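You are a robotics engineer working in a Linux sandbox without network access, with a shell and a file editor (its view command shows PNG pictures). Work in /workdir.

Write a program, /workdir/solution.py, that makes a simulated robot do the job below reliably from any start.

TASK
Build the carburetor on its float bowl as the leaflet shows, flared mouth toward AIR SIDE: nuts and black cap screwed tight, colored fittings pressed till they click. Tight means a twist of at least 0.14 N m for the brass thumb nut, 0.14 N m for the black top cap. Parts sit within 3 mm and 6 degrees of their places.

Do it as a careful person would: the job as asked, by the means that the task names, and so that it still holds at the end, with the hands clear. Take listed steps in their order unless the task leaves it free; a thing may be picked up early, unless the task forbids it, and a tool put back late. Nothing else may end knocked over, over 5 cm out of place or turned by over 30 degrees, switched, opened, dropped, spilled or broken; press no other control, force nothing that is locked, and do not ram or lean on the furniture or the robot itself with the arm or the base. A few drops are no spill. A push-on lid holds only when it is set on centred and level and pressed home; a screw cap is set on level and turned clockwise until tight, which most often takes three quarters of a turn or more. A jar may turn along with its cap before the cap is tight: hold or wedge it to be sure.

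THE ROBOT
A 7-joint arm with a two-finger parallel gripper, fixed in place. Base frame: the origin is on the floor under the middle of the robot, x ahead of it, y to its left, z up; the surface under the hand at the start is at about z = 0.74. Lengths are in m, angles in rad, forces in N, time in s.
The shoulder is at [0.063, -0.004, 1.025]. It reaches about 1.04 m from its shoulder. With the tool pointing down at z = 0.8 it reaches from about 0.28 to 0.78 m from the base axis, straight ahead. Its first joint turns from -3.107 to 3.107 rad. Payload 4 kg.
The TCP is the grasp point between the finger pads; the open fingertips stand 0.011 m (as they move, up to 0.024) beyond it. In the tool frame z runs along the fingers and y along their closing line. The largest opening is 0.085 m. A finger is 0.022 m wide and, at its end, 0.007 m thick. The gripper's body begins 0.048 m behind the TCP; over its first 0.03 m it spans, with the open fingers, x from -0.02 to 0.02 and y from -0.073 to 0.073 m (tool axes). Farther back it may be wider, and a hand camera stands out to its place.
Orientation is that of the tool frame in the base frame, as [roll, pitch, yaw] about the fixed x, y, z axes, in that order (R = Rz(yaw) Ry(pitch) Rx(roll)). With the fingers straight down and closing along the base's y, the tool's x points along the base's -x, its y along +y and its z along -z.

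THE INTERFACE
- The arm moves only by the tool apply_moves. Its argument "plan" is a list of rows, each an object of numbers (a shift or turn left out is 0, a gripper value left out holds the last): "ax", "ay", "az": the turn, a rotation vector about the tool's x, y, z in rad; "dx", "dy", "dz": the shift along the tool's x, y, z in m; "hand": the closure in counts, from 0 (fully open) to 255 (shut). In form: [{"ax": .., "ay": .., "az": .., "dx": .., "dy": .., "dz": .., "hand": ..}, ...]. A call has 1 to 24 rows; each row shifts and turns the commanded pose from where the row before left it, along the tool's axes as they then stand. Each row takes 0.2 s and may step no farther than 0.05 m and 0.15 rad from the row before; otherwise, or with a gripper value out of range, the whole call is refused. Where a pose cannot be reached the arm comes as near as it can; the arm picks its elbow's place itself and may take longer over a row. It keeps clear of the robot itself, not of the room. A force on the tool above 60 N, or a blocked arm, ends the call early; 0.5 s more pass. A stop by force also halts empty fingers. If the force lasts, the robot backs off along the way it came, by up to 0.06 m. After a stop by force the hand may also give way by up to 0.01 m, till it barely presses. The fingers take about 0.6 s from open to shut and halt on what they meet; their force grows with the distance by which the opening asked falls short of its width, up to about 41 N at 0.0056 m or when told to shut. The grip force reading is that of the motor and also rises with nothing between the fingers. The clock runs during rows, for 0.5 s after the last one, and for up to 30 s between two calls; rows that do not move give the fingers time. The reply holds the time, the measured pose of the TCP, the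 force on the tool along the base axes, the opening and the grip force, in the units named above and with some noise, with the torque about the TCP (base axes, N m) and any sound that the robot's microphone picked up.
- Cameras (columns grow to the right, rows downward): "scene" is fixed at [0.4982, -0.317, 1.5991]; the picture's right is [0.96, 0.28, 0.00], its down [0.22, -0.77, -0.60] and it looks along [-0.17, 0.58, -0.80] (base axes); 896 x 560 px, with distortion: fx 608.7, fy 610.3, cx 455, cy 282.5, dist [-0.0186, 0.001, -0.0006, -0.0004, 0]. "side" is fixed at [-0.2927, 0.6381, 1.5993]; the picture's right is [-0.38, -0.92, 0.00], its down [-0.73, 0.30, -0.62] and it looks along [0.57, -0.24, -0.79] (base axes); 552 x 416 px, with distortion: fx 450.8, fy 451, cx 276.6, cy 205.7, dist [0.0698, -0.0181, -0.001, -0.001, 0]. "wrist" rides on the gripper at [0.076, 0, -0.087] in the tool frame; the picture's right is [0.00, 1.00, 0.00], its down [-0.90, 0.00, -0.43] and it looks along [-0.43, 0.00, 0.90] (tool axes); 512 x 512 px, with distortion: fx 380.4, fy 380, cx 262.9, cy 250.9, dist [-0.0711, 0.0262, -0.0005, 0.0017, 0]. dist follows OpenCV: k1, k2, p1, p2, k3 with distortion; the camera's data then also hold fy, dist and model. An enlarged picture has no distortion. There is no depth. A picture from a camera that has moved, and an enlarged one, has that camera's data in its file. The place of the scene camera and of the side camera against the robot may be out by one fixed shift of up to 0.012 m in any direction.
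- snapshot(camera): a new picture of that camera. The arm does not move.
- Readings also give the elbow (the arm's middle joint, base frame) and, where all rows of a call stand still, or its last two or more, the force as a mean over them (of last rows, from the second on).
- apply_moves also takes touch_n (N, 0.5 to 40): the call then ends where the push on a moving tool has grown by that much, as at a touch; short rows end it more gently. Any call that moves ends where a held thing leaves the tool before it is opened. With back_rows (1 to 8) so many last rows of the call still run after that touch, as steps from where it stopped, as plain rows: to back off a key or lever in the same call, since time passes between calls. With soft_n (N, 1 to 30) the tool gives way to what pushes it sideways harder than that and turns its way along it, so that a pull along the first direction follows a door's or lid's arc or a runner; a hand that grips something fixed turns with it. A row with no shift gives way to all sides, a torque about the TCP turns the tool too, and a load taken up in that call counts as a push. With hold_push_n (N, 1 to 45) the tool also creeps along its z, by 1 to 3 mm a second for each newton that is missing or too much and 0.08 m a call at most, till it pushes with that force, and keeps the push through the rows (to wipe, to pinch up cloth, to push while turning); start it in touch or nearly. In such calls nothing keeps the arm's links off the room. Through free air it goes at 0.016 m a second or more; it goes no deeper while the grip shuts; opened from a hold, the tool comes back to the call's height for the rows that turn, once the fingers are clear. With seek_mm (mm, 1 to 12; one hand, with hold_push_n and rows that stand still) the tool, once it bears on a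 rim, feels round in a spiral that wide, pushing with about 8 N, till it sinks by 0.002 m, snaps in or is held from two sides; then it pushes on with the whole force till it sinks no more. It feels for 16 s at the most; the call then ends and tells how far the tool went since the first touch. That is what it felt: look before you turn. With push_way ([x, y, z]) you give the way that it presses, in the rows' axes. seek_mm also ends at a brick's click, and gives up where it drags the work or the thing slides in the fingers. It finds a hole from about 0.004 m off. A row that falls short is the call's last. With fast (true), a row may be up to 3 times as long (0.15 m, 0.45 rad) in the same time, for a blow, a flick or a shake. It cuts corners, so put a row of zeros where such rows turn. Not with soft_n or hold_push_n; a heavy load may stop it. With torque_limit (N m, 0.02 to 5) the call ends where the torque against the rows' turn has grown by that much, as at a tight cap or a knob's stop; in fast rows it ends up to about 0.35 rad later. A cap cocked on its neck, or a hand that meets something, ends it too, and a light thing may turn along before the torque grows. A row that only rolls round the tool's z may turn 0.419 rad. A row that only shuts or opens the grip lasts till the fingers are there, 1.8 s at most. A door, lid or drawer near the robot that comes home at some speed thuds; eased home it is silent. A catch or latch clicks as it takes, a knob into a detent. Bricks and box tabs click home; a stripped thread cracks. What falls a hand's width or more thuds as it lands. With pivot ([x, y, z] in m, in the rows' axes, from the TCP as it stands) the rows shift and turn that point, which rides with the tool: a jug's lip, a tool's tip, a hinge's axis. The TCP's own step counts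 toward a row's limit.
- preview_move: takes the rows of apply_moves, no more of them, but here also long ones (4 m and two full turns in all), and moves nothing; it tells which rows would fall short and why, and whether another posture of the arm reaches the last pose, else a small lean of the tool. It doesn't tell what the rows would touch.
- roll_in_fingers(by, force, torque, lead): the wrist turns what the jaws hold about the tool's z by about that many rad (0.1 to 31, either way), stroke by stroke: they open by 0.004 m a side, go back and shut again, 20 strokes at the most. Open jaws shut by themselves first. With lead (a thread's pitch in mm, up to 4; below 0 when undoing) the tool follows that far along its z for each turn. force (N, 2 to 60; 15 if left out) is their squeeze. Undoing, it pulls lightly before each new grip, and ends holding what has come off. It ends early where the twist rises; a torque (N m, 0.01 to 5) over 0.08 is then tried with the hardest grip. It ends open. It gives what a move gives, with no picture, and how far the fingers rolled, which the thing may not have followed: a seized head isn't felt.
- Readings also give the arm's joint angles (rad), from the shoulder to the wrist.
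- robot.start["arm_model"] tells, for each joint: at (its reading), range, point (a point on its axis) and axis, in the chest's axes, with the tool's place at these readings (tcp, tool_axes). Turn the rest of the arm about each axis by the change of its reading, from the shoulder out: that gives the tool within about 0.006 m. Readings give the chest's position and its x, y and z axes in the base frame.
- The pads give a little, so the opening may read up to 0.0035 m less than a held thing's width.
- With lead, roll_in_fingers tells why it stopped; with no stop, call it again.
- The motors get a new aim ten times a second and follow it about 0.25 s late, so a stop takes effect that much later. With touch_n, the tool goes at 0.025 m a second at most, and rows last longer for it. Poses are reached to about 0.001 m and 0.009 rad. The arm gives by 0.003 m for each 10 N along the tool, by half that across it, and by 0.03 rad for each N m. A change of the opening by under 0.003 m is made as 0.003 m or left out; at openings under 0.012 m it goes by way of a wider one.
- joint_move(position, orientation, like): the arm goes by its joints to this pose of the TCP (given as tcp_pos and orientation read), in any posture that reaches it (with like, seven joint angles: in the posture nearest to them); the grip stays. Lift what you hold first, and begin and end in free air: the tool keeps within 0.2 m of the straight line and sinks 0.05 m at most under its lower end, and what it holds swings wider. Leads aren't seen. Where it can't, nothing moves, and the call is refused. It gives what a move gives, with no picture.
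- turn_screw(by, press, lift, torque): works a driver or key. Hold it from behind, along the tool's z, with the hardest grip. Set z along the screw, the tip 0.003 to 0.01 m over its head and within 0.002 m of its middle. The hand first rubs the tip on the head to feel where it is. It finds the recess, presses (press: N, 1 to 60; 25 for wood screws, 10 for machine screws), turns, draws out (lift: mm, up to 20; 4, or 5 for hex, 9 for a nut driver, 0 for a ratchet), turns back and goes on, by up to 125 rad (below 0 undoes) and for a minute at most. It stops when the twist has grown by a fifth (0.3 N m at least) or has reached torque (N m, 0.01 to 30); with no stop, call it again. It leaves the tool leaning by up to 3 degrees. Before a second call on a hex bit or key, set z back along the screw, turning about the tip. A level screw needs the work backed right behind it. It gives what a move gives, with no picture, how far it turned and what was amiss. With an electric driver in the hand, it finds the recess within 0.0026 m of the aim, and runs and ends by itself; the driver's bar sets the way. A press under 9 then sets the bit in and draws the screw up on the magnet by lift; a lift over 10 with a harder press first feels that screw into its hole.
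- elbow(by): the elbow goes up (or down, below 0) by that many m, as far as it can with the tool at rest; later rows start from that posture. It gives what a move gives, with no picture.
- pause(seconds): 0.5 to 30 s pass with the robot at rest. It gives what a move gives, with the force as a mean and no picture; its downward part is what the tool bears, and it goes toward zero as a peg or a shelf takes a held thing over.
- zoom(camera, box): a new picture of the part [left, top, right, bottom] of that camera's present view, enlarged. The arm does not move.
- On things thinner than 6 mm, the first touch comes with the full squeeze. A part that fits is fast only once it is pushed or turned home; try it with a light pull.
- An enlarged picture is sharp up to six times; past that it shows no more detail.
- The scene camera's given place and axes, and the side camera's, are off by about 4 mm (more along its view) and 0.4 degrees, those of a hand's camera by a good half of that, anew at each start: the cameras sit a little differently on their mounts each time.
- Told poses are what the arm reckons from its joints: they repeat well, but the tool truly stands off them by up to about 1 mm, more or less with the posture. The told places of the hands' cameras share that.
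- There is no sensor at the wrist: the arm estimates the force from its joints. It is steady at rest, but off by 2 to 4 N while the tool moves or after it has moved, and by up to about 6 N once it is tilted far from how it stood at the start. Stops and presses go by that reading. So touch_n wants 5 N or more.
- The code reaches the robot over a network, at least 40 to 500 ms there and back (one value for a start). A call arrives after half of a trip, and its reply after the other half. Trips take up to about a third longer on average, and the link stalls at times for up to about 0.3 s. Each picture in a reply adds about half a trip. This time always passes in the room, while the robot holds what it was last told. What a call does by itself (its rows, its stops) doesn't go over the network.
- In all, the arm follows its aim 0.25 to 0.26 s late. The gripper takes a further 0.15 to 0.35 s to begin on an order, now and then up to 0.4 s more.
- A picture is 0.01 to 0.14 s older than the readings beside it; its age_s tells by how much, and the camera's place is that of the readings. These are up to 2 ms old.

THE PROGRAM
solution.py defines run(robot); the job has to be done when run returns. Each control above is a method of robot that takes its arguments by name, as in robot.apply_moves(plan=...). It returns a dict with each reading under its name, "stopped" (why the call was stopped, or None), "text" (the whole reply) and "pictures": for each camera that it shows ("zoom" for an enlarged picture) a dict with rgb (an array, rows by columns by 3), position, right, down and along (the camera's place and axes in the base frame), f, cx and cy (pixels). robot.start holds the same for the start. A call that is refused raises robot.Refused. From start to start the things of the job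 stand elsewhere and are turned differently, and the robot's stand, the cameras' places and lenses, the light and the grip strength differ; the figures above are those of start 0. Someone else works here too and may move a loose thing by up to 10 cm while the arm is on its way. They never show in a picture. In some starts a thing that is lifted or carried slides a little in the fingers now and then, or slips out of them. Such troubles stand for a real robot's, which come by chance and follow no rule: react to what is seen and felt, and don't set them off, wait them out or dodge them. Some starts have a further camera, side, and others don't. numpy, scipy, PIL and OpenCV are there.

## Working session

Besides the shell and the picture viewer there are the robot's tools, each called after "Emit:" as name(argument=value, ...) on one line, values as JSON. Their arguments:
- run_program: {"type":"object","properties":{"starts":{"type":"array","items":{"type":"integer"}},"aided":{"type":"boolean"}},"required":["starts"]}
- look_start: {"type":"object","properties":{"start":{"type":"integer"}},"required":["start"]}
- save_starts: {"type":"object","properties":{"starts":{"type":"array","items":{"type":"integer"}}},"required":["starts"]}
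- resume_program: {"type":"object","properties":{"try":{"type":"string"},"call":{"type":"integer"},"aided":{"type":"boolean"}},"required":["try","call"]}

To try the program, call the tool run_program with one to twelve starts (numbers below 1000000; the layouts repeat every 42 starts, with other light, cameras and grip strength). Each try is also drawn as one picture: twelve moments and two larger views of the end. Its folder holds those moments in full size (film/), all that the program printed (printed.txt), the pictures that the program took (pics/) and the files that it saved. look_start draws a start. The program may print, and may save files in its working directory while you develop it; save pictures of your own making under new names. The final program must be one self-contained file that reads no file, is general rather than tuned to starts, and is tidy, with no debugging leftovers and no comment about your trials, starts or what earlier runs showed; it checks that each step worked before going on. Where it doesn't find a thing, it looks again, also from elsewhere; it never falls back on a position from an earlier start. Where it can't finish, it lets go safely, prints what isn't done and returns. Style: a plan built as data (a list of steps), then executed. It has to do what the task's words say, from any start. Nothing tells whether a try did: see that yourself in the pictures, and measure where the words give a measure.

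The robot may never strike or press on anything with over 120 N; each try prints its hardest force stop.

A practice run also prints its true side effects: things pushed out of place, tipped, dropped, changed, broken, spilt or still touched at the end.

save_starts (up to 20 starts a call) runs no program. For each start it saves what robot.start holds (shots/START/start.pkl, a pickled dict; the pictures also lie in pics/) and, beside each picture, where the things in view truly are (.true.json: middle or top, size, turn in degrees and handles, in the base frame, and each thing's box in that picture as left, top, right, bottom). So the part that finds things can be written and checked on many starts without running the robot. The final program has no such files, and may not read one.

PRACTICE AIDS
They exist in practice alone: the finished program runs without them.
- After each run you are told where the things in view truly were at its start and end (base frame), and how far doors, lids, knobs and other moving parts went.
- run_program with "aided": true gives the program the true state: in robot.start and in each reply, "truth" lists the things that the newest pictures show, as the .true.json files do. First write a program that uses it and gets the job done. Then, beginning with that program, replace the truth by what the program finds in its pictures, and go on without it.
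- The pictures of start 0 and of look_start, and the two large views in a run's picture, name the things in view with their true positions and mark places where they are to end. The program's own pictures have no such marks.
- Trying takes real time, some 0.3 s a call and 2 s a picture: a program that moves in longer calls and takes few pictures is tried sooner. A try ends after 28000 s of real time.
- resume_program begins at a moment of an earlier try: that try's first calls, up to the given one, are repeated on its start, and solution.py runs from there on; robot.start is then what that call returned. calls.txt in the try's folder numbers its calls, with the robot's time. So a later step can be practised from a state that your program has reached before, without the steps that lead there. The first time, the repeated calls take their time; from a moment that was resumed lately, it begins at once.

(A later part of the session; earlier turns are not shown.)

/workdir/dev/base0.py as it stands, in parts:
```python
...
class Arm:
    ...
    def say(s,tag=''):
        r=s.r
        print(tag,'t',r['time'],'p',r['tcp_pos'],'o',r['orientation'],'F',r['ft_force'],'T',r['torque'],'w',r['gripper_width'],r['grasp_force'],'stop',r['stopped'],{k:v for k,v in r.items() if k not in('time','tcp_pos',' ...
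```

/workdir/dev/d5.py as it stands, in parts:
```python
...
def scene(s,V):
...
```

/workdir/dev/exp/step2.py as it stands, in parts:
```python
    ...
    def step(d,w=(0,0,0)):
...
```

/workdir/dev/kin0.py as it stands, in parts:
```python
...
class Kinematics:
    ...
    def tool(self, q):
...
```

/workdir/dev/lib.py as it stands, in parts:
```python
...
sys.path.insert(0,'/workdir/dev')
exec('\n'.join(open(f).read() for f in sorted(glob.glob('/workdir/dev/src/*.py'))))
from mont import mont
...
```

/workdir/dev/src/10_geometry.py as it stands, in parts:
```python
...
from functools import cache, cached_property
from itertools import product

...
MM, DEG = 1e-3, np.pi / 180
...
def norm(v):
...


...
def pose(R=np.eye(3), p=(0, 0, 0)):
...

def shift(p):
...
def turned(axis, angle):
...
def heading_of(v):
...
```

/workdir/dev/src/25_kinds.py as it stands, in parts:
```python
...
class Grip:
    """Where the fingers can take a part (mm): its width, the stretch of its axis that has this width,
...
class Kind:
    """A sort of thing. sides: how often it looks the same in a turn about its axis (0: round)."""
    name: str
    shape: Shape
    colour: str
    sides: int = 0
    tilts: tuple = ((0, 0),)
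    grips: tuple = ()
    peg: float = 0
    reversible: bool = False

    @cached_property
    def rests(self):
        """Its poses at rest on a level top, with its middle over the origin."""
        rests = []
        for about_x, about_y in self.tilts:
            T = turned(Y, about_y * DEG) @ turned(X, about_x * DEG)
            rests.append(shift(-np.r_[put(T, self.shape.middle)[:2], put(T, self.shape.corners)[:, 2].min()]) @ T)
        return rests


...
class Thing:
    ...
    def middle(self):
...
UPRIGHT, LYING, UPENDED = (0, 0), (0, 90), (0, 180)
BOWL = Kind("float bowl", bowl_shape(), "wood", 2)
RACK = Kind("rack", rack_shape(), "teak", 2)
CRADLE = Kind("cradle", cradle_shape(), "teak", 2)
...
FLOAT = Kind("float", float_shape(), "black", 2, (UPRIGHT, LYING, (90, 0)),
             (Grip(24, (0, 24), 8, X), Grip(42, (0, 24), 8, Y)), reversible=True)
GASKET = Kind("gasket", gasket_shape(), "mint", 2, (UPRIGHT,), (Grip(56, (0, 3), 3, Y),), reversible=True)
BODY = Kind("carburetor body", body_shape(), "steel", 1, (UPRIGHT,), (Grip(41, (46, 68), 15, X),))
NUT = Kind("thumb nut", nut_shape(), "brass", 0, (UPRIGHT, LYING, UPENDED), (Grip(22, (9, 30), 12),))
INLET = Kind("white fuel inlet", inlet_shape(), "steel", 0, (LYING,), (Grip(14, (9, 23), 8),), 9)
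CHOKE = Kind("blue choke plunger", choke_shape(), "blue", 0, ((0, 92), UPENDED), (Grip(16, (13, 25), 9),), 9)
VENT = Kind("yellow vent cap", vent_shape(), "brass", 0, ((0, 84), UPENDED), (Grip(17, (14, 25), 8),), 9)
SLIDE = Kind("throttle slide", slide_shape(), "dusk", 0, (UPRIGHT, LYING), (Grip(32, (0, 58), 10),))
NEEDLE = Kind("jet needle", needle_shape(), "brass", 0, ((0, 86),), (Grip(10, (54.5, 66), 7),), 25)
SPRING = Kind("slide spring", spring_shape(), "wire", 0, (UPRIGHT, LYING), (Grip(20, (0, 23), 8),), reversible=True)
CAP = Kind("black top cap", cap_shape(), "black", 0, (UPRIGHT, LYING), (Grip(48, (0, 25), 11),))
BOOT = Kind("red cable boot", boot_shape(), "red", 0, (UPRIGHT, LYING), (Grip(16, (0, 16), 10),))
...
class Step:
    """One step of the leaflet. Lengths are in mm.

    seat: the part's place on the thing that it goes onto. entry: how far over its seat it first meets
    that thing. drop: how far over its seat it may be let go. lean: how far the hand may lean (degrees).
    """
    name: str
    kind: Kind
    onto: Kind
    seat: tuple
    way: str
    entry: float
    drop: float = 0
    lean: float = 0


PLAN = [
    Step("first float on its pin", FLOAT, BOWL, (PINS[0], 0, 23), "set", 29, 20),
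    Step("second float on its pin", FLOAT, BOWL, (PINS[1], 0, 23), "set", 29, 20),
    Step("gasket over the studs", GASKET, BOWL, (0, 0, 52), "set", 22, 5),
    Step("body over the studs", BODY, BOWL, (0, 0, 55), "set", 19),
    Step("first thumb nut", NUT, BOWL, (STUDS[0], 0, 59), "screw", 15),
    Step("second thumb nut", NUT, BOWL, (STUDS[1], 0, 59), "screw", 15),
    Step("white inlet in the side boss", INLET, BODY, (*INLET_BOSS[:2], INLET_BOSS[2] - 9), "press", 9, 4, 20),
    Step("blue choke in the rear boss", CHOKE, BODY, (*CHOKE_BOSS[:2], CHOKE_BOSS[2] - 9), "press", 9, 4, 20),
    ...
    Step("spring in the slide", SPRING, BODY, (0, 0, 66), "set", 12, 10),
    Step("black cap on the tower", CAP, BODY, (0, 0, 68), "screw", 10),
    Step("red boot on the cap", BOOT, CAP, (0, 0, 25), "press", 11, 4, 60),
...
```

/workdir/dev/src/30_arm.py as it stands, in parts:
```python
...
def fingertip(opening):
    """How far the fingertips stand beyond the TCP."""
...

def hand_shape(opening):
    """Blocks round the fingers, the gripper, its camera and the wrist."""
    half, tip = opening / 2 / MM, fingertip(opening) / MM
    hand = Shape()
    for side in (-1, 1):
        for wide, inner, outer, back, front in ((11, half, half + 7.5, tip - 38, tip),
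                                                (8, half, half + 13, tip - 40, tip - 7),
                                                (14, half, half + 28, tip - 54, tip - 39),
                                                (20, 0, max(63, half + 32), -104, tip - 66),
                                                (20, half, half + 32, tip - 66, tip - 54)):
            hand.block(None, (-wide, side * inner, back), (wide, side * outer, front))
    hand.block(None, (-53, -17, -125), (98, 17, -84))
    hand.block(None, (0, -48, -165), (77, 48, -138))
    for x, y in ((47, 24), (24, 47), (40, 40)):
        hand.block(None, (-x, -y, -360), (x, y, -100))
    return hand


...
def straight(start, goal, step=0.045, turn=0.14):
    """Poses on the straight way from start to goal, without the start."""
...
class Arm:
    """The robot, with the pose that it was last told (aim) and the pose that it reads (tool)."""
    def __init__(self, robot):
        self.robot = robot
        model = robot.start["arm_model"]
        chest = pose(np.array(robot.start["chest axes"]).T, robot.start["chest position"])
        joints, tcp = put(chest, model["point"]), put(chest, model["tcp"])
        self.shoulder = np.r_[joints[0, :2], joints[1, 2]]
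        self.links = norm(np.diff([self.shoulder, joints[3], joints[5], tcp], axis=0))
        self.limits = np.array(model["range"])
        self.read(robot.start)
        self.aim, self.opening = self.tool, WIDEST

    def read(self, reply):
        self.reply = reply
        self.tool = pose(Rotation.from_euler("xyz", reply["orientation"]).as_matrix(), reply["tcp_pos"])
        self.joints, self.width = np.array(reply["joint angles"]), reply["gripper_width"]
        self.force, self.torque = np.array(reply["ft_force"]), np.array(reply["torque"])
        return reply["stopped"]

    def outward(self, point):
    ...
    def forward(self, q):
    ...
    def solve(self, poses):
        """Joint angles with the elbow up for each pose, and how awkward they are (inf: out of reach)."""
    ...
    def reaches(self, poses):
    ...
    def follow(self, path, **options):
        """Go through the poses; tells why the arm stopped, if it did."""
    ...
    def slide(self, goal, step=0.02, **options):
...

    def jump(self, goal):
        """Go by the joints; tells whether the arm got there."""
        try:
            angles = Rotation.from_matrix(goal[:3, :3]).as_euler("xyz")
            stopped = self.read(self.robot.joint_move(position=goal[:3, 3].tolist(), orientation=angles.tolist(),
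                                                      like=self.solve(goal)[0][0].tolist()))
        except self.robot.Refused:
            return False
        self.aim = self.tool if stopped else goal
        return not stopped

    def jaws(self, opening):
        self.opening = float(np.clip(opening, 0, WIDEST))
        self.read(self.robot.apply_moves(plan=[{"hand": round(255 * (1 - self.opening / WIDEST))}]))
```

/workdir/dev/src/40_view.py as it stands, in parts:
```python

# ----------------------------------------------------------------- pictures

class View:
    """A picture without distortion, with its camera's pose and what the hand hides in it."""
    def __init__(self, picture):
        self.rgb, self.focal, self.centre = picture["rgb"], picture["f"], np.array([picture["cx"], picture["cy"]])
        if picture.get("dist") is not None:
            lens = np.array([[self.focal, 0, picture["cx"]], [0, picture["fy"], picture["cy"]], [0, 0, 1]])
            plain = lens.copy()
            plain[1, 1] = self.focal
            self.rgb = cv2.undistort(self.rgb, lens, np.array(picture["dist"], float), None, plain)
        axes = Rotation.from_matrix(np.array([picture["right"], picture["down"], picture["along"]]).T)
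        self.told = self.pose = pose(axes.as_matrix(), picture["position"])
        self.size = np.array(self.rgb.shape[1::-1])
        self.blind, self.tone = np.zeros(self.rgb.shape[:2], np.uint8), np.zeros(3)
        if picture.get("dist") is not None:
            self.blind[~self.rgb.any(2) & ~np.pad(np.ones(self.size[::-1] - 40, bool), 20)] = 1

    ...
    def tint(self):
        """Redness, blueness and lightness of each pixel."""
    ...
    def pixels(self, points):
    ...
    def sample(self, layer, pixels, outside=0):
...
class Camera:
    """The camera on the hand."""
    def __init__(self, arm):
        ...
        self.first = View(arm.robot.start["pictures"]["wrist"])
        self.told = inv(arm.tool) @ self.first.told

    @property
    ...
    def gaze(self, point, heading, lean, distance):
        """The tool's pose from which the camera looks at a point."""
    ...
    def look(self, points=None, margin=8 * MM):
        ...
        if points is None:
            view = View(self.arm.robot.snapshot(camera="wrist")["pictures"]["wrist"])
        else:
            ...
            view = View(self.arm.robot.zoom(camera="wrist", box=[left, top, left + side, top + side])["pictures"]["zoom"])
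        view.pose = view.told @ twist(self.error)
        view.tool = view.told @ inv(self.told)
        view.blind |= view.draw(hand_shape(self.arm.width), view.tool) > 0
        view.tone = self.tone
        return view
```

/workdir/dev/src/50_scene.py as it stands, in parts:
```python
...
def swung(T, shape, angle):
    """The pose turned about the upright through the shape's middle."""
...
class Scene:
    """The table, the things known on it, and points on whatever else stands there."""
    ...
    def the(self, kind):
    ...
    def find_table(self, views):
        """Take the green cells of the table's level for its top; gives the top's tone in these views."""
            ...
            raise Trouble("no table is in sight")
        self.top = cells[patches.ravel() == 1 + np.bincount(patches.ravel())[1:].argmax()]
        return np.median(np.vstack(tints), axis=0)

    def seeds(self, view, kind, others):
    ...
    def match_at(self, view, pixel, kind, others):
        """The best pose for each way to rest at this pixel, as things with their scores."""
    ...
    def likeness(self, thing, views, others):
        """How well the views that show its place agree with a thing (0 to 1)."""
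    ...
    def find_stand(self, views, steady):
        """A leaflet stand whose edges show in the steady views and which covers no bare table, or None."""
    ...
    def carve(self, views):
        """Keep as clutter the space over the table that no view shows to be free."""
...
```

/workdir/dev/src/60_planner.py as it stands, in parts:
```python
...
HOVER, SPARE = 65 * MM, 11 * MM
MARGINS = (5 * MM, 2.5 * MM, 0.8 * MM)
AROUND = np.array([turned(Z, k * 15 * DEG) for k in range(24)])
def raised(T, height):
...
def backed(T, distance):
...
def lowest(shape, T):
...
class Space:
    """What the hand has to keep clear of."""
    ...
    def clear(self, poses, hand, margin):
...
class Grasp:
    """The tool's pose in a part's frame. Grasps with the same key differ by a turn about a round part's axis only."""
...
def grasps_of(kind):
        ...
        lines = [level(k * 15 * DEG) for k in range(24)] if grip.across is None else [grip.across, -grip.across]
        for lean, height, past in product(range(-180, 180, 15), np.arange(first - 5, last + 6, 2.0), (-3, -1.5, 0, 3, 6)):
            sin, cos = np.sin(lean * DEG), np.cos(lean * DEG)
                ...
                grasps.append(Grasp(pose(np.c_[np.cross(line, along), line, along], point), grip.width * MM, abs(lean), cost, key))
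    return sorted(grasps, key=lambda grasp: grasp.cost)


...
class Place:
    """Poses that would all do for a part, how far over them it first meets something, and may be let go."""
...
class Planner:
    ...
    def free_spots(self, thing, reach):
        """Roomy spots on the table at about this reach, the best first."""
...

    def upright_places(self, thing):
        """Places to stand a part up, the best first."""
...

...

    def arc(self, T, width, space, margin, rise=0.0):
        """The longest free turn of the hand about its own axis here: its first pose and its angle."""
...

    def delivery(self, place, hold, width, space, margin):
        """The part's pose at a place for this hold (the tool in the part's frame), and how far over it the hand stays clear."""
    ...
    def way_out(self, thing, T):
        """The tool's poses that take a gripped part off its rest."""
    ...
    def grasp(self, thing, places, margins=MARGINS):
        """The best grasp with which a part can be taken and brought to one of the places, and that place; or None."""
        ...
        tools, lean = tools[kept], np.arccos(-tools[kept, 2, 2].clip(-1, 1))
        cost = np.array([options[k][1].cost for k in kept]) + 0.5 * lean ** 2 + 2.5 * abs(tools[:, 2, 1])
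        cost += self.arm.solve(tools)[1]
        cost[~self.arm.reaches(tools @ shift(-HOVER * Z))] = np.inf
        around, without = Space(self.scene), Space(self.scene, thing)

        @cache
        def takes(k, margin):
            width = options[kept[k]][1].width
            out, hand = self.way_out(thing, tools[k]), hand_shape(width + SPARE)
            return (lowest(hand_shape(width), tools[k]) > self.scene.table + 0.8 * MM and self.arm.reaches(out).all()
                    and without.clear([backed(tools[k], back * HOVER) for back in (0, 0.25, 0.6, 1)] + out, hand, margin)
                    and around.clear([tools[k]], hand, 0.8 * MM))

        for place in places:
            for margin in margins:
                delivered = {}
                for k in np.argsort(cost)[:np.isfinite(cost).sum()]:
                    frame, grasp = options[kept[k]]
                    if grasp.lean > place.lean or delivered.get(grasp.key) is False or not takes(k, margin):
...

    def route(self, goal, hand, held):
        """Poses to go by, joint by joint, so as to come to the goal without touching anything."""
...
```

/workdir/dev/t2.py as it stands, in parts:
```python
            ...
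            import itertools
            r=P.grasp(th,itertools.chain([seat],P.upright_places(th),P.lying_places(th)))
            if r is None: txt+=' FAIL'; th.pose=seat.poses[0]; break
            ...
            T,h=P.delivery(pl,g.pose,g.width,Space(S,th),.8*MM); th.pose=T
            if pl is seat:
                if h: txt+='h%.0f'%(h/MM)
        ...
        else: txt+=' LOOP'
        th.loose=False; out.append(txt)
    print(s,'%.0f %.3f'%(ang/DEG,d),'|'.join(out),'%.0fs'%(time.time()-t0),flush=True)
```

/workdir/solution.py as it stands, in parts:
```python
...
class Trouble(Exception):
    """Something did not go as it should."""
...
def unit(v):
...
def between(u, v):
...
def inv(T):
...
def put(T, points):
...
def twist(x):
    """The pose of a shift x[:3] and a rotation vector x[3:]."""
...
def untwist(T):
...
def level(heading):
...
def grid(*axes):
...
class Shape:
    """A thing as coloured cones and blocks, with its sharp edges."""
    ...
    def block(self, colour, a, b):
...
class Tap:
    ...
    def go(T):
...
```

```bash
cd /workdir/dev; python3 - <<'E'
p='src/60_planner.py'; s=open(p).read()
s=s.replace("np.arange(first - 5, last + 6, 2.0), (-3, -1.5, 0, 3, 6)):","np.arange(first - 5, last + 6, 1.5), (-2.5, -1.2, 0, 2.5, 4, 6)):")
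s=s.replace('''    return sorted(grasps, key=lambda grasp: grasp.cost)
''','''    length = 2 * kind.shape.middle[2]
    for along, line, past in product(AROUND[:, :3, 0], (Z, -Z), (0, 2, 4, 6)) if kind.sides == 0 else ():
        point = length / 2 * Z + (past * MM - fingertip(length)) * along
        grasps.append(Grasp(pose(np.c_[np.cross(line, along), line, along], point), length, 90, 1.4 - 0.15 * past, ("ends", past, line[2])))
    return grasps
''')
a=s.index("    def upright_places"); b=s.index("    def arc(")
s=s[:a]+'''    def leads_on(self, thing, T, places):
        """Whether a part at this pose could be taken on to one of the places with room to spare."""
        present, thing.pose = thing.pose, T
        onward = self.grasp(thing, places, MARGINS[:1])
        thing.pose = present
        return onward is not None

    def upright_places(self, thing, seat):
        """Places to stand a part up from which it can go to its seat, the best first."""
        kind, rack, places = thing.kind, self.scene.the(RACK), []
        for number in (1, 2, 3) if 0 < kind.peg < 20 else (0,) if kind.peg else ():
            hole = self.scene.hole(number)
            if all(norm((other.middle - hole)[:2]) > 15 * MM for other in self.scene.things if other is not rack):
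                places.append(Place(shift(hole - kind.peg * MM * Z) @ AROUND, kind.peg * MM, 0.5 * kind.peg * MM, onto=rack))
        for spot in self.free_spots(thing, 0.52) if UPRIGHT in kind.tilts else ():
            facing = shift(spot) @ turned(Z, self.arm.outward(spot)) @ AROUND @ kind.rests[0]
            places += [Place(facing, drop=MM)] if kind.sides == 0 else [Place(T[None]) for T in facing[::6]]
        return (place for place in places if self.leads_on(thing, place.poses[0], [seat]))

    def lying_places(self, thing, seat):
        """Places to lay a part down from which it can go to its seat or be stood up."""
        rests = [rest for rest in thing.kind.rests if abs(rest[2, 2]) < 0.5]
        for rest, spot, aside in product(rests, self.free_spots(thing, 0.6), (0, -45, 45, -90, 90)):
            T = shift(spot) @ turned(Z, self.arm.outward(spot) + np.pi + aside * DEG - heading_of(rest[:3, 2])) @ rest
            if self.leads_on(thing, T, chain([seat], self.upright_places(thing, seat))):
                yield Place(T @ AROUND if thing.kind.sides == 0 else T[None], drop=MM)

    def next_move(self, thing, step, aside=False):
        """The grasp and the place for a part's next move toward its seat; with aside, to a free spot only."""
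        seat = self.seat(step)
        for margins in (MARGINS[:2], MARGINS[2:]):
            for places in ([] if aside else [seat], islice(self.upright_places(thing, seat), 4), islice(self.lying_places(thing, seat), 4)):
                if move := self.grasp(thing, places, margins):
                    return move
        return None

'''+s[b:]
s=s.replace('''        for place in places:
            for margin in margins:
                delivered = {}
                for k in np.argsort(cost)[:np.isfinite(cost).sum()]:
''','''        order = np.argsort(cost)[:np.isfinite(cost).sum()]
        for place in places if any(takes(k, margins[-1]) for k in order) else ():
            for margin in margins:
                delivered = {}
                for k in order:
''')
s=s.replace('''        cost[~self.arm.reaches(tools @ shift(-HOVER * Z))] = np.inf
''','''        cost[~self.arm.reaches(tools @ shift(-HOVER * Z))] = np.inf
        for width in {grasp.width for _, grasp in options}:
            tips = np.vstack([hand_shape(width).corners, hand_shape(width + SPARE).corners])
            low = (tools[:, 2, :3] @ tips.T).min(1) + tools[:, 2, 3] < self.scene.table + 0.8 * MM
            cost[low & np.array([options[k][1].width == width for k in kept])] = np.inf
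''')
s=s.replace('''            return (lowest(hand_shape(width), tools[k]) > self.scene.table + 0.8 * MM and self.arm.reaches(out).all()
                    and without.clear([backed(tools[k], back * HOVER) for back in (0, 0.25, 0.6, 1)] + out, hand, margin)
                    and around.clear([tools[k]], hand, 0.8 * MM))
''','''            return (without.clear([backed(tools[k], back * HOVER) for back in (0, 0.25, 0.6, 1)] + out, hand, margin)
                    and self.arm.reaches(out).all() and around.clear([tools[k]], hand, 0.8 * MM))
''')
open(p,'w').write(s)
p='src/10_geometry.py'; s=open(p).read()
s=s.replace("from itertools import product","from itertools import chain, islice, product")
open(p,'w').write(s)
p='src/30_arm.py'; s=open(p).read()
s=s.replace("def hand_shape(opening):","@cache\ndef hand_shape(opening):")
open(p,'w').write(s)
p='src/25_kinds.py'; s=open(p).read()
s=s.replace('''    lean: float = 0


PLAN''','''    lean: float = 30


PLAN''').replace('"screw", 15)','"screw", 15, lean=0)').replace('"screw", 10)','"screw", 10, lean=0)').replace('9, 4, 20)','9, 4, 45)')
open(p,'w').write(s)
p='t2.py'; s=open(p).read()
s=s.replace("r=P.grasp(th,itertools.chain([seat],P.upright_places(th),P.lying_places(th)))","r=P.next_move(th,step)").replace("if pl is seat:","if pl.onto and pl.onto.kind is step.onto:")
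s=s.replace("out.append(txt)","out+=[txt]*(txt.split()[1][0]!='0' or len(txt.split())>2)")
open(p,'w').write(s)
E
(timeout 570 python3 t2.py $(seq 0 2 29) > o1.txt 2>&1 &) ; timeout 570 python3 t2.py $(seq 1 2 29) > o2.txt 2>&1; sleep 5; cat o1.txt o2.txt
```

```text
0 -0 0.222 float 15h17|body 15|nut 30U 0a100|nut 0L 33r15U 0a90|plung 13L 47U 0|sprin 15h3|boot 0L 45h3 37s
2 5 0.201 body 15|nut 60L 30U 0a90|nut 0L 30U 0a90|plung 32U 0|sprin 15h3|boot 30L 45h3 32s
4 10 0.234 nut 30U 0a90|nut 33r15U 0a90|plung 2L 47U 0|sprin 15h3|cap 15U 0a300|boot 0L 45h3 21s
6 -0 0.223 body 15|nut 0L 30U 0a90|nut 33r15U 0a90|inlet 15|plung 47U 0|boot 45h3 14s
8 -0 0.197 nut 30U 0a90|nut 0L 30U 0a90|plung 47U 0|boot 45h3 16s
10 -0 0.236 body 15|nut 30U 0a100|nut 0L 33r15U 0a90|plung 47U 0|boot 45h3 17s
12 2 0.258 float 15h17|nut 30U 0a90|nut 0L 30U 0a90|inlet 15|plung 15L 32U 0|boot FAIL 27s
14 -0 0.229 nut 30U 0a90|nut 30U 0a90|plung 32U 0|boot 15L 45h3 12s
16 7 0.219 float 15h17|body 15|nut 30U 0a100|nut 30U 0a90|plung 2L 47U 0|boot 15L 45h3 17s
18 -12 0.242 float 15h17|float 15h17|nut 0L 30U 0a90|nut 30U 0a90|plung 2L 32U 0|boot 15L 45h3 27s
20 -0 0.287 nut 0L 33r15U 0a90|nut 0L 30U 0a90|inlet 15|plung 32U 0|slide 30h19|boot 0L 45h3 29s
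22 -0 0.206 nut 30U 0a90|nut 0L 33r15U 0a90|inlet 15|plung 47U 0|slide 30h19|sprin 15h2|cap 15U 0a300|boot 15L 45h3 25s
24 -0 0.210 float 15h16|float 15h17|body 15|nut 45U 0a90|nut 30U 0a90|plung 47U 0|boot 45h3 9s
26 5 0.270 float 15h17|nut 15L 30U 0a90|nut 30U 0a90|plung FAIL|sprin 15h2|boot FAIL 26s
1 7 0.234 float 15h17|nut 30U 0a100|nut 30U 0a90|plung 13L 47U 0|sprin 15|boot 15L 45h3 38s
3 5 0.250 nut 0L 33r15U 0a90|nut 30U 0a90|inlet 15|plung 15L 47U 0|boot 45h3 19s
5 2 0.160 float 15h17|float 15h17|nut 0L 33r15U 0a90|nut 30U 0a90|plung 32U 0|slide 15h19|boot 0L 45h3 28s
7 -0 0.266 float 15h17|float 15h17|nut 30U 0a100|nut 30U 0a90|plung 47U 0|slide 15h19|sprin 15h3|boot FAIL 9s
9 -8 0.236 nut 33r15U 0a90|nut 30U 0a90|plung 2L 47U 0|slide 15h19|boot 45h3 14s
11 2 0.251 float 15h17|nut 30U 0a90|nut 30U 0a90|plung 32U 0|sprin 15h2|boot 15L 45h3 12s
13 5 0.236 nut 60U 0a100|nut 33r15U 0a90|plung 2L 47U 0|boot 15L 45h3 22s
15 -18 0.257 float 15h17|nut 30U 0a90|nut 0L 33r15U 0a90|plung 47U 0|sprin 15h2|boot 45h3 15s
17 -25 0.309 float 15h17|nut 33r15U 0a100|nut 0L 30U 0a90|plung 17L 47U 0|sprin 15h2|boot 15L 45h3 28s
19 2 0.216 float 15h17|float 15h17|gaske 15|nut 30U 0a90|nut 30U 0a90|plung 47|boot 0L 45h3 13s
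21 -10 0.205 body 15|nut 0L 30U 0a100|nut 30U 0a90|plung 32U 0|cap 15U 0a300|boot 30h2 15s
23 5 0.276 float 15h17|nut 30U 0a90|nut 30U 0a90|plung 32U 0|slide 15h19|sprin 15h2|boot 45h3 6s
25 8 0.236 nut 30U 0a90|nut 0L 30U 0a90|inlet 15|plung 47U 0|boot 15L 45h3 21s
27 2 0.217 float 30h20|nut 30U 0a90|nut 30U 0a90|inlet 15|plung 2L 47U 0|sprin FAIL|boot 0L 45h3 43s
29 5 0.226 float 30h20|nut 0L 33r15U 0a100|nut 30U 0a90|plung 2L 47U 0|boot 0L 45h3 30s
```

```bash
cd /workdir/dev; python3 - <<'E'
p='src/60_planner.py'; s=open(p).read()
s=s.replace("+ 0.5 * lean ** 2 + 2.5","+ 0.5 * lean ** 2 + 0.3 * (lean > 0.1) + 2.5")
open(p,'w').write(s)
p='src/40_view.py'; s=open(p).read()
s=s.replace('''        self.told = inv(arm.tool) @ self.first.told
''','''        self.told, self.count = inv(arm.tool) @ self.first.told, 1
''')
s=s.replace('''        view.pose = view.told @ twist(self.error)
        view.tool = view.told @ inv(self.told)
''','''        self.count += 1
        self.told = self.told @ twist(untwist(inv(self.arm.tool @ self.told) @ view.told) / self.count * (self.count < 20))
        view.pose = view.told @ twist(self.error)
        view.tool = self.arm.aim = self.arm.tool = view.told @ inv(self.told)
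''')
open(p,'w').write(s)
p='src/50_scene.py'; s=open(p).read()
s=s.replace('''        self.top = cells[patches.ravel() == 1 + np.bincount(patches.ravel())[1:].argmax()]
''','''        top = cells[patches.ravel() == 1 + np.bincount(patches.ravel())[1:].argmax()]
        self.top = np.unique(np.vstack([self.top, top]), axis=0)
''')
open(p,'w').write(s)
p='src/30_arm.py'; s=open(p).read()
a=s.index("    def jump(self"); b=s.index("    def jaws(")
s=s[:a]+'''    def go(self, goal):
        """Go by the joints; tells why the arm stopped, if it did."""
        start, end = self.solve([self.aim, goal])[0]
        try:
            angles = Rotation.from_matrix(goal[:3, :3]).as_euler("xyz")
            stopped = self.read(self.robot.joint_move(position=goal[:3, 3].tolist(), orientation=angles.tolist(), like=end.tolist()))
        except self.robot.Refused:
            way = [self.aim] + [self.forward(q) for q in np.linspace(start, end, 3 + int(12 * abs(end - start).max()))[1:-1]] + [goal]
            return self.follow([T for a, b in zip(way, way[1:]) for T in straight(a, b)])
        self.aim = self.tool if stopped else goal
        return stopped

'''+s[b:]
open(p,'w').write(s)
E
cat > src/70_builder.py <<'E'


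# ------------------------------------------------------------------ the work

SURVEY = [(0, 0), (-25, 0), (-50, 0), (-40, 1), (-15, 1), (15, 1), (40, 1), (50, 0), (25, 0)]
SEARCH_ORDER = [GASKET, BODY, CAP, FLOAT, BOOT, CHOKE, INLET, NUT, VENT, NEEDLE, SPRING, SLIDE]
TOUCH = 6


def ball(point, radius):
    return point + radius * np.vstack([np.eye(3), -np.eye(3)])


class Lost(Trouble):
    """A part is not where it was."""


class Builder:
    def __init__(self, robot):
        self.robot, self.arm, self.scene = robot, Arm(robot), Scene()
        self.camera, self.planner = Camera(self.arm), Planner(self.arm, self.scene)
        self.held, self.hold, self.heading = None, None, 0.0

    # ---- moving

    def hand(self):
        """The hand's shape, with what it holds."""
        hand = Shape()
        hand.blocks = list(hand_shape(round(max(self.arm.width, self.arm.opening), 3)).blocks)
        if self.held:
            corners = put(inv(self.hold), self.held.kind.shape.corners) / MM
            hand.block(None, corners.min(0), corners.max(0))
        return hand

    def moved(self, stopped):
        """Check a move through free air."""
        if self.held:
            self.held.pose = self.arm.tool @ inv(self.hold)
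            if self.arm.width < self.grip - 5 * MM:
                part, self.held = self.held, None
                raise Lost(f"the {part.kind.name} slipped out of the fingers")
        if stopped:
            raise Trouble(f"the arm was stopped: {stopped}")

    def travel(self, goal):
        for T in self.planner.route(goal, self.hand(), self.held):
            self.moved(self.arm.go(T))

    # ---- looking

    def screens(self, thing):
        return [(other.kind.shape, other.pose) for other in self.scene.others(thing)
                if norm(other.middle - thing.middle) < 0.1 + other.kind.shape.reach]

    def views_of(self, points, count, distance):
        """Enlarged pictures of the points, from sides that differ."""
        middle, space, hand = points.mean(0), Space(self.scene), self.hand()
        choices = list(product(np.arange(-150, 151, 30) * DEG, (-0.2, 0, 0.2, 0.445, 0.7, 0.95), (0, 0.05, 0.12)))
        tools = np.array([self.camera.gaze(middle, self.arm.outward(middle) + turn, lean, distance + more) for turn, lean, more in choices])
        rays = (tools @ self.camera.mount)[:, :3, 2]
        cost = self.arm.solve(tools)[1] + 4 * np.array(choices)[:, 2] + 0.5 * abs(between(rays, -Z) - 0.45)
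        round_about = space.points - middle
        round_about = round_about[(norm(round_about) > norm(points - middle).max()) & (norm(round_about) < distance)]
        views, fresh = [], 1 - 0.1 * between(tools[:, :3, 0], self.arm.tool[:3, 0])
        while len(views) < count and np.isfinite(cost.min()):
            k = (cost - fresh).argmin()
            cost[k] = np.inf
            hidden = (round_about @ rays[k] < 0) & (norm(np.cross(round_about, rays[k])) < 12 * MM)
            if hidden.any() or not space.clear([tools[k]], hand, 0.015):
                continue
            self.travel(tools[k])
            views.append(self.camera.look(points))
            apart = between(rays, rays[k]) + 0.3 * between(tools[:, :3, 0], tools[k, :3, 0])
            fresh = apart if len(views) == 1 else np.minimum(fresh, apart)
        if not views:
            raise Trouble("there is no place to look from")
        return views

    def sweep(self, aside=0.0):
        """Pictures of the whole table from high above."""
        views = []
        for turn, far in SURVEY:
            heading = self.heading + (turn + aside) * DEG
            T = self.camera.gaze(level(heading) * (0.55 + 0.25 * far) + self.scene.table * Z, heading, 0.445 + 0.3 * far, 0.5 + 0.05 * far)
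            if self.scene.things:
                self.travel(T)
            else:
                self.moved(self.arm.go(T))
            views.append(self.camera.look())
        self.camera.tone = self.scene.find_table(views)
        for view in views:
            view.tone = self.camera.tone
        return views

    def fixed_views(self):
        views = [View(self.robot.snapshot(camera=name)["pictures"][name]) for name in self.robot.start["pictures"] if name != "wrist"]
        for view in views:
            view.tone = self.scene.find_table([view])
        return views

    def measure(self, thing, views, slack=4, reaches=(4, 3, 2, 1.5, 1, 0.7, 0.5)):
        """Fit a thing at rest to the views; gives the share of its edges that were met."""
        upright = thing.kind.sides == 0 and abs(thing.pose[2, 2]) > 0.9
        tilt = 3 * bool(upright and thing.kind.peg)
        thing.pose, met = fit(thing.kind.shape, thing.pose, views, (slack, slack, 0.4, tilt, tilt, 0 if upright else 2.5 * slack),
                              screens=self.screens(thing), reaches=reaches)
        return met

    def add(self, kind, views):
        found = self.scene.spot(kind, views, self.scene.things)
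        if not found:
            return None
        self.scene.things.append(found[0])
        self.measure(found[0], views, reaches=(4, 3, 2, 1.5))
        if kind is GASKET and found[0].pose[2, 3] > self.scene.table + 7 * MM and not self.scene.the(CRADLE):
            self.scene.things.append(Thing(CRADLE, raised(found[0].pose, -CRADLE_TOP * MM), loose=False))
        return found[0]

    def calibrate(self, bowl):
        """Measure the bowl, the table's height and the camera's error together; then see which side has the label."""
        views = self.views_of(bowl.corners, 7, 0.25)
        bowl.pose, met = fit(BOWL.shape, bowl.pose, views, (5, 5, 3, 0, 0, 3), mount=self.camera.error,
                             reaches=(6, 5, 4, 3, 2, 1.5, 1, 1, 0.7, 0.5, 0.5))
        if met < 0.6:
            raise Trouble("the float bowl could not be measured")
        self.scene.table = bowl.pose[2, 3]
        shades = []
        for T in (bowl.pose, bowl.pose @ turned(Z, np.pi)):
            label, wood = (put(T, grid(xs, [-45], np.arange(7, 16, 2)) * MM) for xs in (np.arange(-28, 29), np.r_[-70:-40, 40:70]))
            facing = [view for view in views if unit(view.pose[:3, 3] - label.mean(0)) @ T[:3, 1] < -0.08]
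            shade = [np.median(view.sample(view.tint[..., 2], view.pixels(label))) - np.median(view.sample(view.tint[..., 2], view.pixels(wood))) for view in facing]
            shades.append(np.median(shade) if shade else -0.3)
        if shades[1] < shades[0]:
            bowl.pose = bowl.pose @ turned(Z, np.pi)
        self.note("shades", shades)

    def note(self, *words):
        pass

    def survey(self):
        scene = self.scene
        for name, picture in self.robot.start["pictures"].items():
            if name != "wrist":
                scene.find_table([View(picture)])
        self.heading = heading_of(scene.top[norm(scene.top[:, :2]) < 0.9].mean(0))
        self.arm.slide(raised(self.arm.aim, 0.05))
        views = self.sweep()
        fixed = self.fixed_views()
        bowl = self.add(BOWL, views)
        if not bowl:
            raise Trouble("the float bowl was not found")
        bowl.loose = False
        scene.carve([(view, 6 * MM) for view in views] + [(view, 20 * MM) for view in fixed])
        self.calibrate(bowl)
        for view in views:
            view.pose = view.told @ twist(self.camera.error)
        for _ in range(2):
            scene.things += filter(None, [scene.find_stand(views + fixed, views)])
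        rack = self.add(RACK, views)
        if rack:
            rack.loose = False
            if rack.pose[:3, 0] @ bowl.pose[:3, 0] < 0:
                rack.pose = rack.pose @ turned(Z, np.pi)
        for kind in SEARCH_ORDER:
            for _ in range(sum(step.kind is kind for step in PLAN)):
                self.add(kind, views)
        scene.carve([(view, 6 * MM) for view in views] + [(view, 20 * MM) for view in fixed])

    def examine(self, thing):
        """Look at a loose part closely and mend its pose; tells whether it is there."""
        kind, others = thing.kind, self.scene.others(thing)
        views = self.views_of(ball(thing.middle, kind.shape.reach + 8 * MM), 2, 0.18 + kind.shape.reach)
        poses = [thing.pose] + [guess.pose for guess in self.scene.match_at(views[0], views[0].pixels(thing.middle), kind, others)]
        poses += [swung(T, kind.shape, np.pi) for T in poses if kind.sides == 1 or kind.sides == 0 and abs(T[2, 2]) < 0.9]
        first, scores = thing.pose, []
        for T in poses:
            thing.pose = T
            met = self.measure(thing, views)
            scores.append((met * self.scene.likeness(thing, views, others), met, thing.pose))
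        thing.score, _, thing.pose = max(scores, key=lambda entry: entry[0])
        self.note("examine", kind.name, [(round(float(s), 2), round(float(m), 2), round(T[2, 2], 1)) for s, m, T in scores])
        if thing.score < 0.25:
            thing.pose = first
        return thing.score >= 0.25

    def find(self, kind):
        """A loose part of this kind, measured from close by."""
        known = sorted((thing for thing in self.scene.things if thing.kind is kind and thing.loose), key=lambda thing: -thing.score)
        if known and self.examine(known[0]):
            return known[0]
        if known:
            self.scene.things.remove(known[0])
        for aside in (0, 12, -12):
            views = self.sweep(aside)
            tried = []
            for thing in self.scene.spot(kind, views, self.scene.things):
                if len(tried) < 3 and all(norm(thing.middle - other) > 0.02 for other in tried):
                    tried.append(thing.middle)
                    self.scene.things.append(thing)
                    if self.examine(thing):
                        return thing
                    self.scene.things.remove(thing)
        raise Trouble(f"the {kind.name} was not found")

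    def confirm(self, thing):
        """Measure a part once more from where the hand is."""
        view, before = self.camera.look(thing.corners), thing.pose
        met = self.measure(thing, [view], 1.5, (2, 1.5, 1, 0.7, 0.5))
        self.note("confirm", round(float(met), 2), (thing.middle - put(before, thing.kind.shape.middle)) / MM)
        if met < 0.4:
            thing.pose = before
            raise Lost(f"the {thing.kind.name} is no longer at its place")

    def measure_hold(self, view):
        """Measure how the held part sits in the fingers."""
        part = self.held
        part.pose, met = fit(part.kind.shape, view.tool @ inv(self.hold), [view], (1.5, 0.5, 0.5, 0.5, 3, 0.5), view.tool[:3, :3],
                             reaches=(2, 1.5, 1, 0.7, 0.5, 0.4))
        self.note("hold", round(float(met), 2), untwist(inv(view.tool) @ part.pose @ self.hold) / np.repeat((MM, DEG), 3))
        self.hold = inv(part.pose) @ view.tool

    # ---- handling

    def pick(self, thing, grasp):
        arm = self.arm
        arm.jaws(grasp.width + SPARE)
        self.travel(backed(thing.pose @ grasp.pose, HOVER))
        self.confirm(thing)
        self.moved(arm.slide(backed(thing.pose @ grasp.pose, 0.6 * HOVER)))
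        arm.slide(thing.pose @ grasp.pose, 3 * MM, touch_n=TOUCH)
        self.confirm(thing)
        off = put(inv(arm.tool), thing.middle) - put(inv(grasp.pose), thing.kind.shape.middle)
        self.note("off", off / MM)
        arm.jaws(grasp.width - thing.kind.squeeze * MM)
        if abs(arm.width - grasp.width) > 5 * MM:
            raise Lost(f"the fingers missed the {thing.kind.name}")
        self.held, self.hold, self.grip = thing, grasp.pose @ shift(-off * (1, 0, 1)), arm.width
        for T in self.planner.way_out(thing, arm.aim):
            self.moved(arm.slide(T, 6 * MM))
        self.measure_hold(self.camera.look(thing.corners))

    def line_up(self, place):
        """Bring the held part just over its place; gives its pose there, and how far over that it is to be let go."""
        part, space = self.held, Space(self.scene, self.held)
        ways = (self.planner.delivery(place, self.hold, self.grip, space, margin) for margin in (2 * MM, 0.8 * MM, 0))
        seat, height = next(filter(None, ways), (None, None))
        if seat is None:
            raise Trouble(f"no free way to put the {part.kind.name} down")
        self.travel(raised(seat @ self.hold, place.entry + 15 * MM))
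        for gap in (4 * MM, 2 * MM):
            view = self.camera.look(np.vstack([part.corners, ball(seat[:3, 3] + place.entry * Z, 30 * MM)]))
            self.measure_hold(view)
            if place.onto:
                before = place.onto.pose
                met = self.measure(place.onto, [view], 0.6, (1.5, 1, 0.7, 0.5))
                seat = place.onto.pose @ inv(before) @ seat
                self.note("onto", round(float(met), 2), (seat - before @ inv(place.onto.pose) @ seat)[:3, 3] / MM)
            self.moved(self.arm.slide(raised(seat @ self.hold, place.entry + gap), 5 * MM))
        return seat, height

    def over(self, seat):
        """How far the held part is over its seat."""
        return (self.arm.tool @ inv(self.hold) - seat)[2, 3]

    def let_go(self, T):
        arm, part = self.arm, self.held
        arm.jaws(self.grip + 8 * MM)
        part.pose, self.held = T, None
        self.moved(arm.slide(backed(arm.aim, 45 * MM), 8 * MM))

    def put_down(self, place):
        seat, height = self.line_up(place)
        self.arm.slide(raised(seat @ self.hold, height), 1.5 * MM, touch_n=TOUCH)
        self.note("over", self.over(seat) / MM)
        self.let_go(seat)

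    def press(self, seat):
        arm = self.arm
        for force in (12, 20, 30, 40):
            arm.slide(raised(seat @ self.hold, -force / 3 * MM - 2 * MM), 1 * MM, touch_n=force)
            self.note("pressed", self.over(seat) / MM, arm.force)
            if "click" in arm.reply["text"]:
                break
            arm.slide(raised(arm.aim, 0.3 * MM * abs(arm.force[2])))

    def screw(self, seat):
        arm, part = self.arm, self.held
        for stroke in range(14):
            first, angle = self.planner.arc(arm.aim, self.grip, Space(self.scene, part), 2 * MM)
            angle -= np.unwrap([0, heading_of((inv(first) @ arm.aim)[:3, 0])])[1] if stroke == 0 else 0
            count = int(np.ceil(angle / 0.2))
            start = arm.aim
            stopped = arm.follow([start @ turned(Z, angle * (k + 1) / count) for k in range(count)], hold_push_n=4, torque_limit=0.2)
            self.note("stroke", angle / DEG, self.over(seat) / MM, arm.torque, stopped)
            self.camera.look(part.corners)
            if stopped:
                break
            arm.jaws(self.grip + 7 * MM)
            back = [arm.aim @ turned(Z, -angle * (k + 1) / count) for k in range(count)]
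            arm.follow(back)
            arm.jaws(0)

    def mount(self, step, place):
        seat, height = self.line_up(place)
        part = self.held
        self.arm.slide(raised(seat @ self.hold, height or -3 * MM), 1.5 * MM, touch_n=TOUCH)
        self.note("over", self.over(seat) / MM)
        if step.way == "press":
            self.press(seat)
        if step.way == "screw":
            self.screw(seat)
        self.let_go(seat)
        part.loose = False
        self.check(step, part)

    def check(self, step, part):
        views = self.views_of(part.corners, 2, 0.18 + part.kind.shape.reach)
        T, met = fit(part.kind.shape, part.pose, views, (1.5, 1.5, 4, 1, 1, 3 * bool(part.kind.sides)), screens=self.screens(part), reaches=(4, 3, 2, 1.5, 1, 0.7, 0.5))
        self.note("check", round(float(met), 2), untwist(inv(part.pose) @ T) / np.repeat((MM, DEG), 3))
        if part.kind is BODY:
            part.pose = T

    def do(self, step):
        for _ in range(6):
            part = self.find(step.kind)
            move = self.planner.next_move(part, step)
            if not move:
                raise Trouble(f"no free way to take the {step.kind.name}")
            grasp, place = move
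            self.note("grasp", grasp.key)
            try:
                self.pick(part, grasp)
                if place.onto and place.onto.kind is step.onto:
                    return self.mount(step, place)
                self.put_down(place)
            except Lost as trouble:
                print(f"{step.name}: {trouble}")
                self.arm.slide(backed(self.arm.aim, 45 * MM))
        raise Trouble(f"{step.name} did not work")


def run(robot):
    builder = Builder(robot)
    builder.survey()
    for step in PLAN:
        builder.do(step)
E
python3 - <<'E'
p='/workdir/dev/src/25_kinds.py'; s=open(p).read()
s=s.replace("    reversible: bool = False\n","    reversible: bool = False\n    squeeze: float = 8\n")
s=s.replace("(Grip(56, (0, 3), 3, Y),), reversible=True)","(Grip(56, (0, 3), 3, Y),), reversible=True, squeeze=2)")
open(p,'w').write(s)
E
cat > dbg.py <<'E'


# ======== development harness
import pickle, base64, zlib, traceback, os, time
np.set_printoptions(precision=1, suppress=True, linewidth=200)
LOG = open('log.txt', 'w')
def log(*a): print(*a, file=LOG, flush=True)
KN = {k.name: k for k in list(globals().values()) if isinstance(k, Kind)}
SN = {id(k.shape): k.name.split()[-1] if k is not CAP else 'topcap' for k in KN.values()}
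class Tap:
    def __init__(s, robot, start=None, n=0): s.r = robot; s.start = start or robot.start; s.Refused = robot.Refused; s.n = n; s.truth = []; s.pics = 0
    def __getattr__(s, name):
        def call(**kw):
            try: r = getattr(s.r, name)(**kw)
            except s.Refused as e: s.n += 1; log('  %d %s REFUSED %s' % (s.n, name, str(e)[:150])); raise
            s.n += 1
            if r.get('truth'): s.truth = r['truth']
            if name in ('zoom', 'snapshot'): return r
            o = {k: v for k, v in kw.items() if k not in ('plan', 'position', 'orientation', 'like')}
            if 'plan' in kw: o['n'] = len(kw['plan']); o.update({'hand': kw['plan'][0]['hand']} if 'hand' in kw['plan'][0] else {})
            extra = {k: v for k, v in r.items() if k not in KNOWN}
            log('  %d %s %s z=%.1f F=%s tz=%.3f w=%.1f g=%.0f %s %s' % (s.n, name[:5], o, (r['tcp_pos'][2] - .74) * 1000, np.array(r['ft_force']), r['torque'][2], r['gripper_width'] * 1000, r['grasp_force'], r['stopped'] or '', extra or ''))
            return r
        return call
KNOWN = {'stopped', 'text', 'time', 'tcp_pos', 'orientation', 'ft_force', 'torque', 'gripper_width', 'grasp_force', 'joint angles', 'elbow', 'pictures', 'truth', 'chest position', 'chest axes'}
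_fit, _look, _spot = fit, Camera.look, Scene.spot
FITS = []
def look(self, *a, **k):
    v = _look(self, *a, **k); v.n = TAP.n; v.truth = TAP.truth; return v
Camera.look = look
def fit(shape, T, views, *a, **k):
    R, m = _fit(shape, T, views, *a, **k)
    FITS.append((TAP.n, SN.get(id(shape)), T, R, float(m), [(getattr(v, 'n', -1), v.pose) for v in views])); return R, m
Builder.note = lambda self, *w: log('#', *w)
def save(b, name):
    st = dict(n=TAP.n, things=[(t.kind.name, t.pose, t.score, t.loose) for t in b.scene.things], scene={k: v for k, v in vars(b.scene).items() if k != 'things'},
              cam={k: v for k, v in vars(b.camera).items() if k not in ('arm', 'first')}, arm={k: v for k, v in vars(b.arm).items() if k not in ('robot', 'reply')},
              own={k: v for k, v in vars(b).items() if k not in ('robot', 'arm', 'scene', 'camera', 'planner', 'held') and isinstance(v, (int, float, str, np.ndarray, type(None)))},
              start={k: ({c: {q: (x[:, :, :] * 0 if q == 'rgb' else x) for q, x in p.items()} for c, p in v.items()} if k == 'pictures' else v) for k, v in TAP.start.items() if k != 'truth'})
    open(name + '.state', 'wb').write(zlib.compress(pickle.dumps(st)))
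def tell(b, kind):
    B = b.scene.the(BOWL).pose
    for t in TAP.truth:
        if t['name'].split()[-1] == kind.name.split()[-1] and norm(np.array(t['centre']) - B[:3, 3]) < .2:
            log('# truth', t['name'], put(inv(B), t['centre'])[:2] / MM, 'z', [round((z - .74) * 1000) for z in t['foot_top_z']], 'tilt', t['tilt'])
_do, _survey = Builder.do, Builder.survey
def do(self, step, *a, **k):
    n = PLAN.index(step)
    if n < FIRST: return
    if n > LAST: raise SystemError('end of test')
    log('==', n, step.name, 'call', TAP.n, 'cpu %.0f' % time.process_time()); save(self, 'step%02d' % n)
    try: return _do(self, step, *a, **k)
    finally: tell(self, step.kind)
def survey(self):
    if not STATE:
        _survey(self); B = inv(self.scene.the(BOWL).pose)
        log('error', self.camera.error * 1000, 'table %.4f' % self.scene.table, 'clutter', len(self.scene.clutter))
        for t in self.scene.things: log('thing', t.kind.name, '%.2f' % t.score, put(B, t.middle) / MM, 'up %.1f' % t.pose[2, 2], '%.0f' % (heading_of((B @ t.pose)[:3, 0]) / DEG))
        return
    st = ST; self.scene.things = [Thing(KN[k], *r) for k, *r in st['things']]
    vars(self.scene).update(st['scene']); vars(self.camera).update(st['cam']); vars(self.arm).update(st['arm']); vars(self).update(st['own'])
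Builder.do, Builder.survey = do, survey
_run = run
def run(robot):
    global TAP, ST
    ST = pickle.loads(zlib.decompress(base64.b64decode(STATE))) if STATE else None
    TAP = Tap(robot, ST and ST['start'], ST['n'] if ST else 0)
    try: _run(TAP)
    except SystemError: pass
    except Exception: log(traceback.format_exc()); print(traceback.format_exc()[-300:])
    pickle.dump(FITS, open('fits.pkl', 'wb')); log('cpu %.0f' % time.process_time(), 'calls', TAP.n)
E
cat > mk.py <<'E'
"mk.py [-r RUN STEP] [-l LAST] [-x extra.py]"
import sys,glob,base64,pickle,zlib
a=sys.argv[1:]; src=''.join(open(f).read() for f in sorted(glob.glob('/workdir/dev/src/*.py')))
state,first,last='',0,99
if '-r' in a:
    i=a.index('-r'); run=glob.glob('/workdir/runs/%s*'%a[i+1])[0]; first=int(a[i+2]); raw=open(run+'/step%02d.state'%first,'rb').read(); state=base64.b64encode(raw).decode()
    print(run,'call',pickle.loads(zlib.decompress(raw))['n'])
if '-l' in a: last=int(a[a.index('-l')+1])
extra=open(a[a.index('-x')+1]).read() if '-x' in a else ''
open('/workdir/solution.py','w').write(src+'\n'+extra+open('/workdir/dev/dbg.py').read()+'FIRST, LAST, STATE = %d, %d, %r\n'%(first,last,state))
E
python3 mk.py -l 3 && python3 -c "exec(open('/workdir/solution.py').read())"; rm -f log.txt
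```

```text
(no output)
```

Emit:
run_program(starts=[0], aided=true)

```text
start 0: the program ran to its end; ended at 383 s after 154 calls; force stops 0; side effects: none; picture: runs/012_start0/film.png
truly, at the start (base frame, m): black float middle [0.199, 0.536, 0.752], turned -26.0 degrees; black float middle [0.05, 0.708, 0.752], turned -46.0 degrees; green bowl gasket middle [0.071, 0.537, 0.755], turned -45.0 degrees; carburetor body middle [0.216, 0.371, 0.779], turned -81.0 degrees; throttle slide middle [0.566, 0.161, 0.769], turned 58.0 degrees; brass jet needle middle [0.553, 0.298, 0.778], turned -45.0 degrees; slide spring middle [0.381, 0.256, 0.752], turned 115.0 degrees; brass thumb nut middle [0.269, 0.567, 0.751], turned 107.0 degrees; brass thumb nut middle [0.182, 0.668, 0.751], turned -107.0 degrees; black top cap middle [0.617, 0.038, 0.758], turned -176.0 degrees; red cable boot middle [0.482, 0.135, 0.748], turned -155.0 degrees; blue choke plunger middle [0.341, 0.217, 0.748], turned -100.0 degrees; yellow vent cap middle [0.636, 0.212, 0.773], turned -45.0 degrees; white fuel inlet middle [0.679, 0.17, 0.779], turned -45.0 degrees
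truly, at the end (base frame, m): black float middle [0.445, 0.402, 0.776], turned -44.0 degrees; black float middle [0.424, 0.425, 0.776], turned -49.0 degrees; green bowl gasket middle [0.435, 0.414, 0.793], turned -45.0 degrees; carburetor body middle [0.434, 0.412, 0.834], turned -45.0 degrees; throttle slide middle [0.566, 0.161, 0.769], turned 58.0 degrees; brass jet needle middle [0.553, 0.298, 0.778], turned -45.0 degrees; slide spring middle [0.381, 0.256, 0.752], turned 115.0 degrees; brass thumb nut middle [0.269, 0.567, 0.751], turned 107.0 degrees; brass thumb nut middle [0.182, 0.668, 0.751], turned -107.0 degrees; black top cap middle [0.617, 0.038, 0.758], turned -176.0 degrees; red cable boot middle [0.482, 0.135, 0.748], turned -155.0 degrees; blue choke plunger middle [0.341, 0.217, 0.748], turned -100.0 degrees; yellow vent cap middle [0.636, 0.212, 0.773], turned -45.0 degrees; white fuel inlet middle [0.679, 0.17, 0.779], turned -45.0 degrees; carburetor leaflet middle [0.438, 0.718, 0.873], turned -44.0 degrees; tip-up leaflet middle [0.761, 0.4, 0.873], turned 135.0 degrees
```

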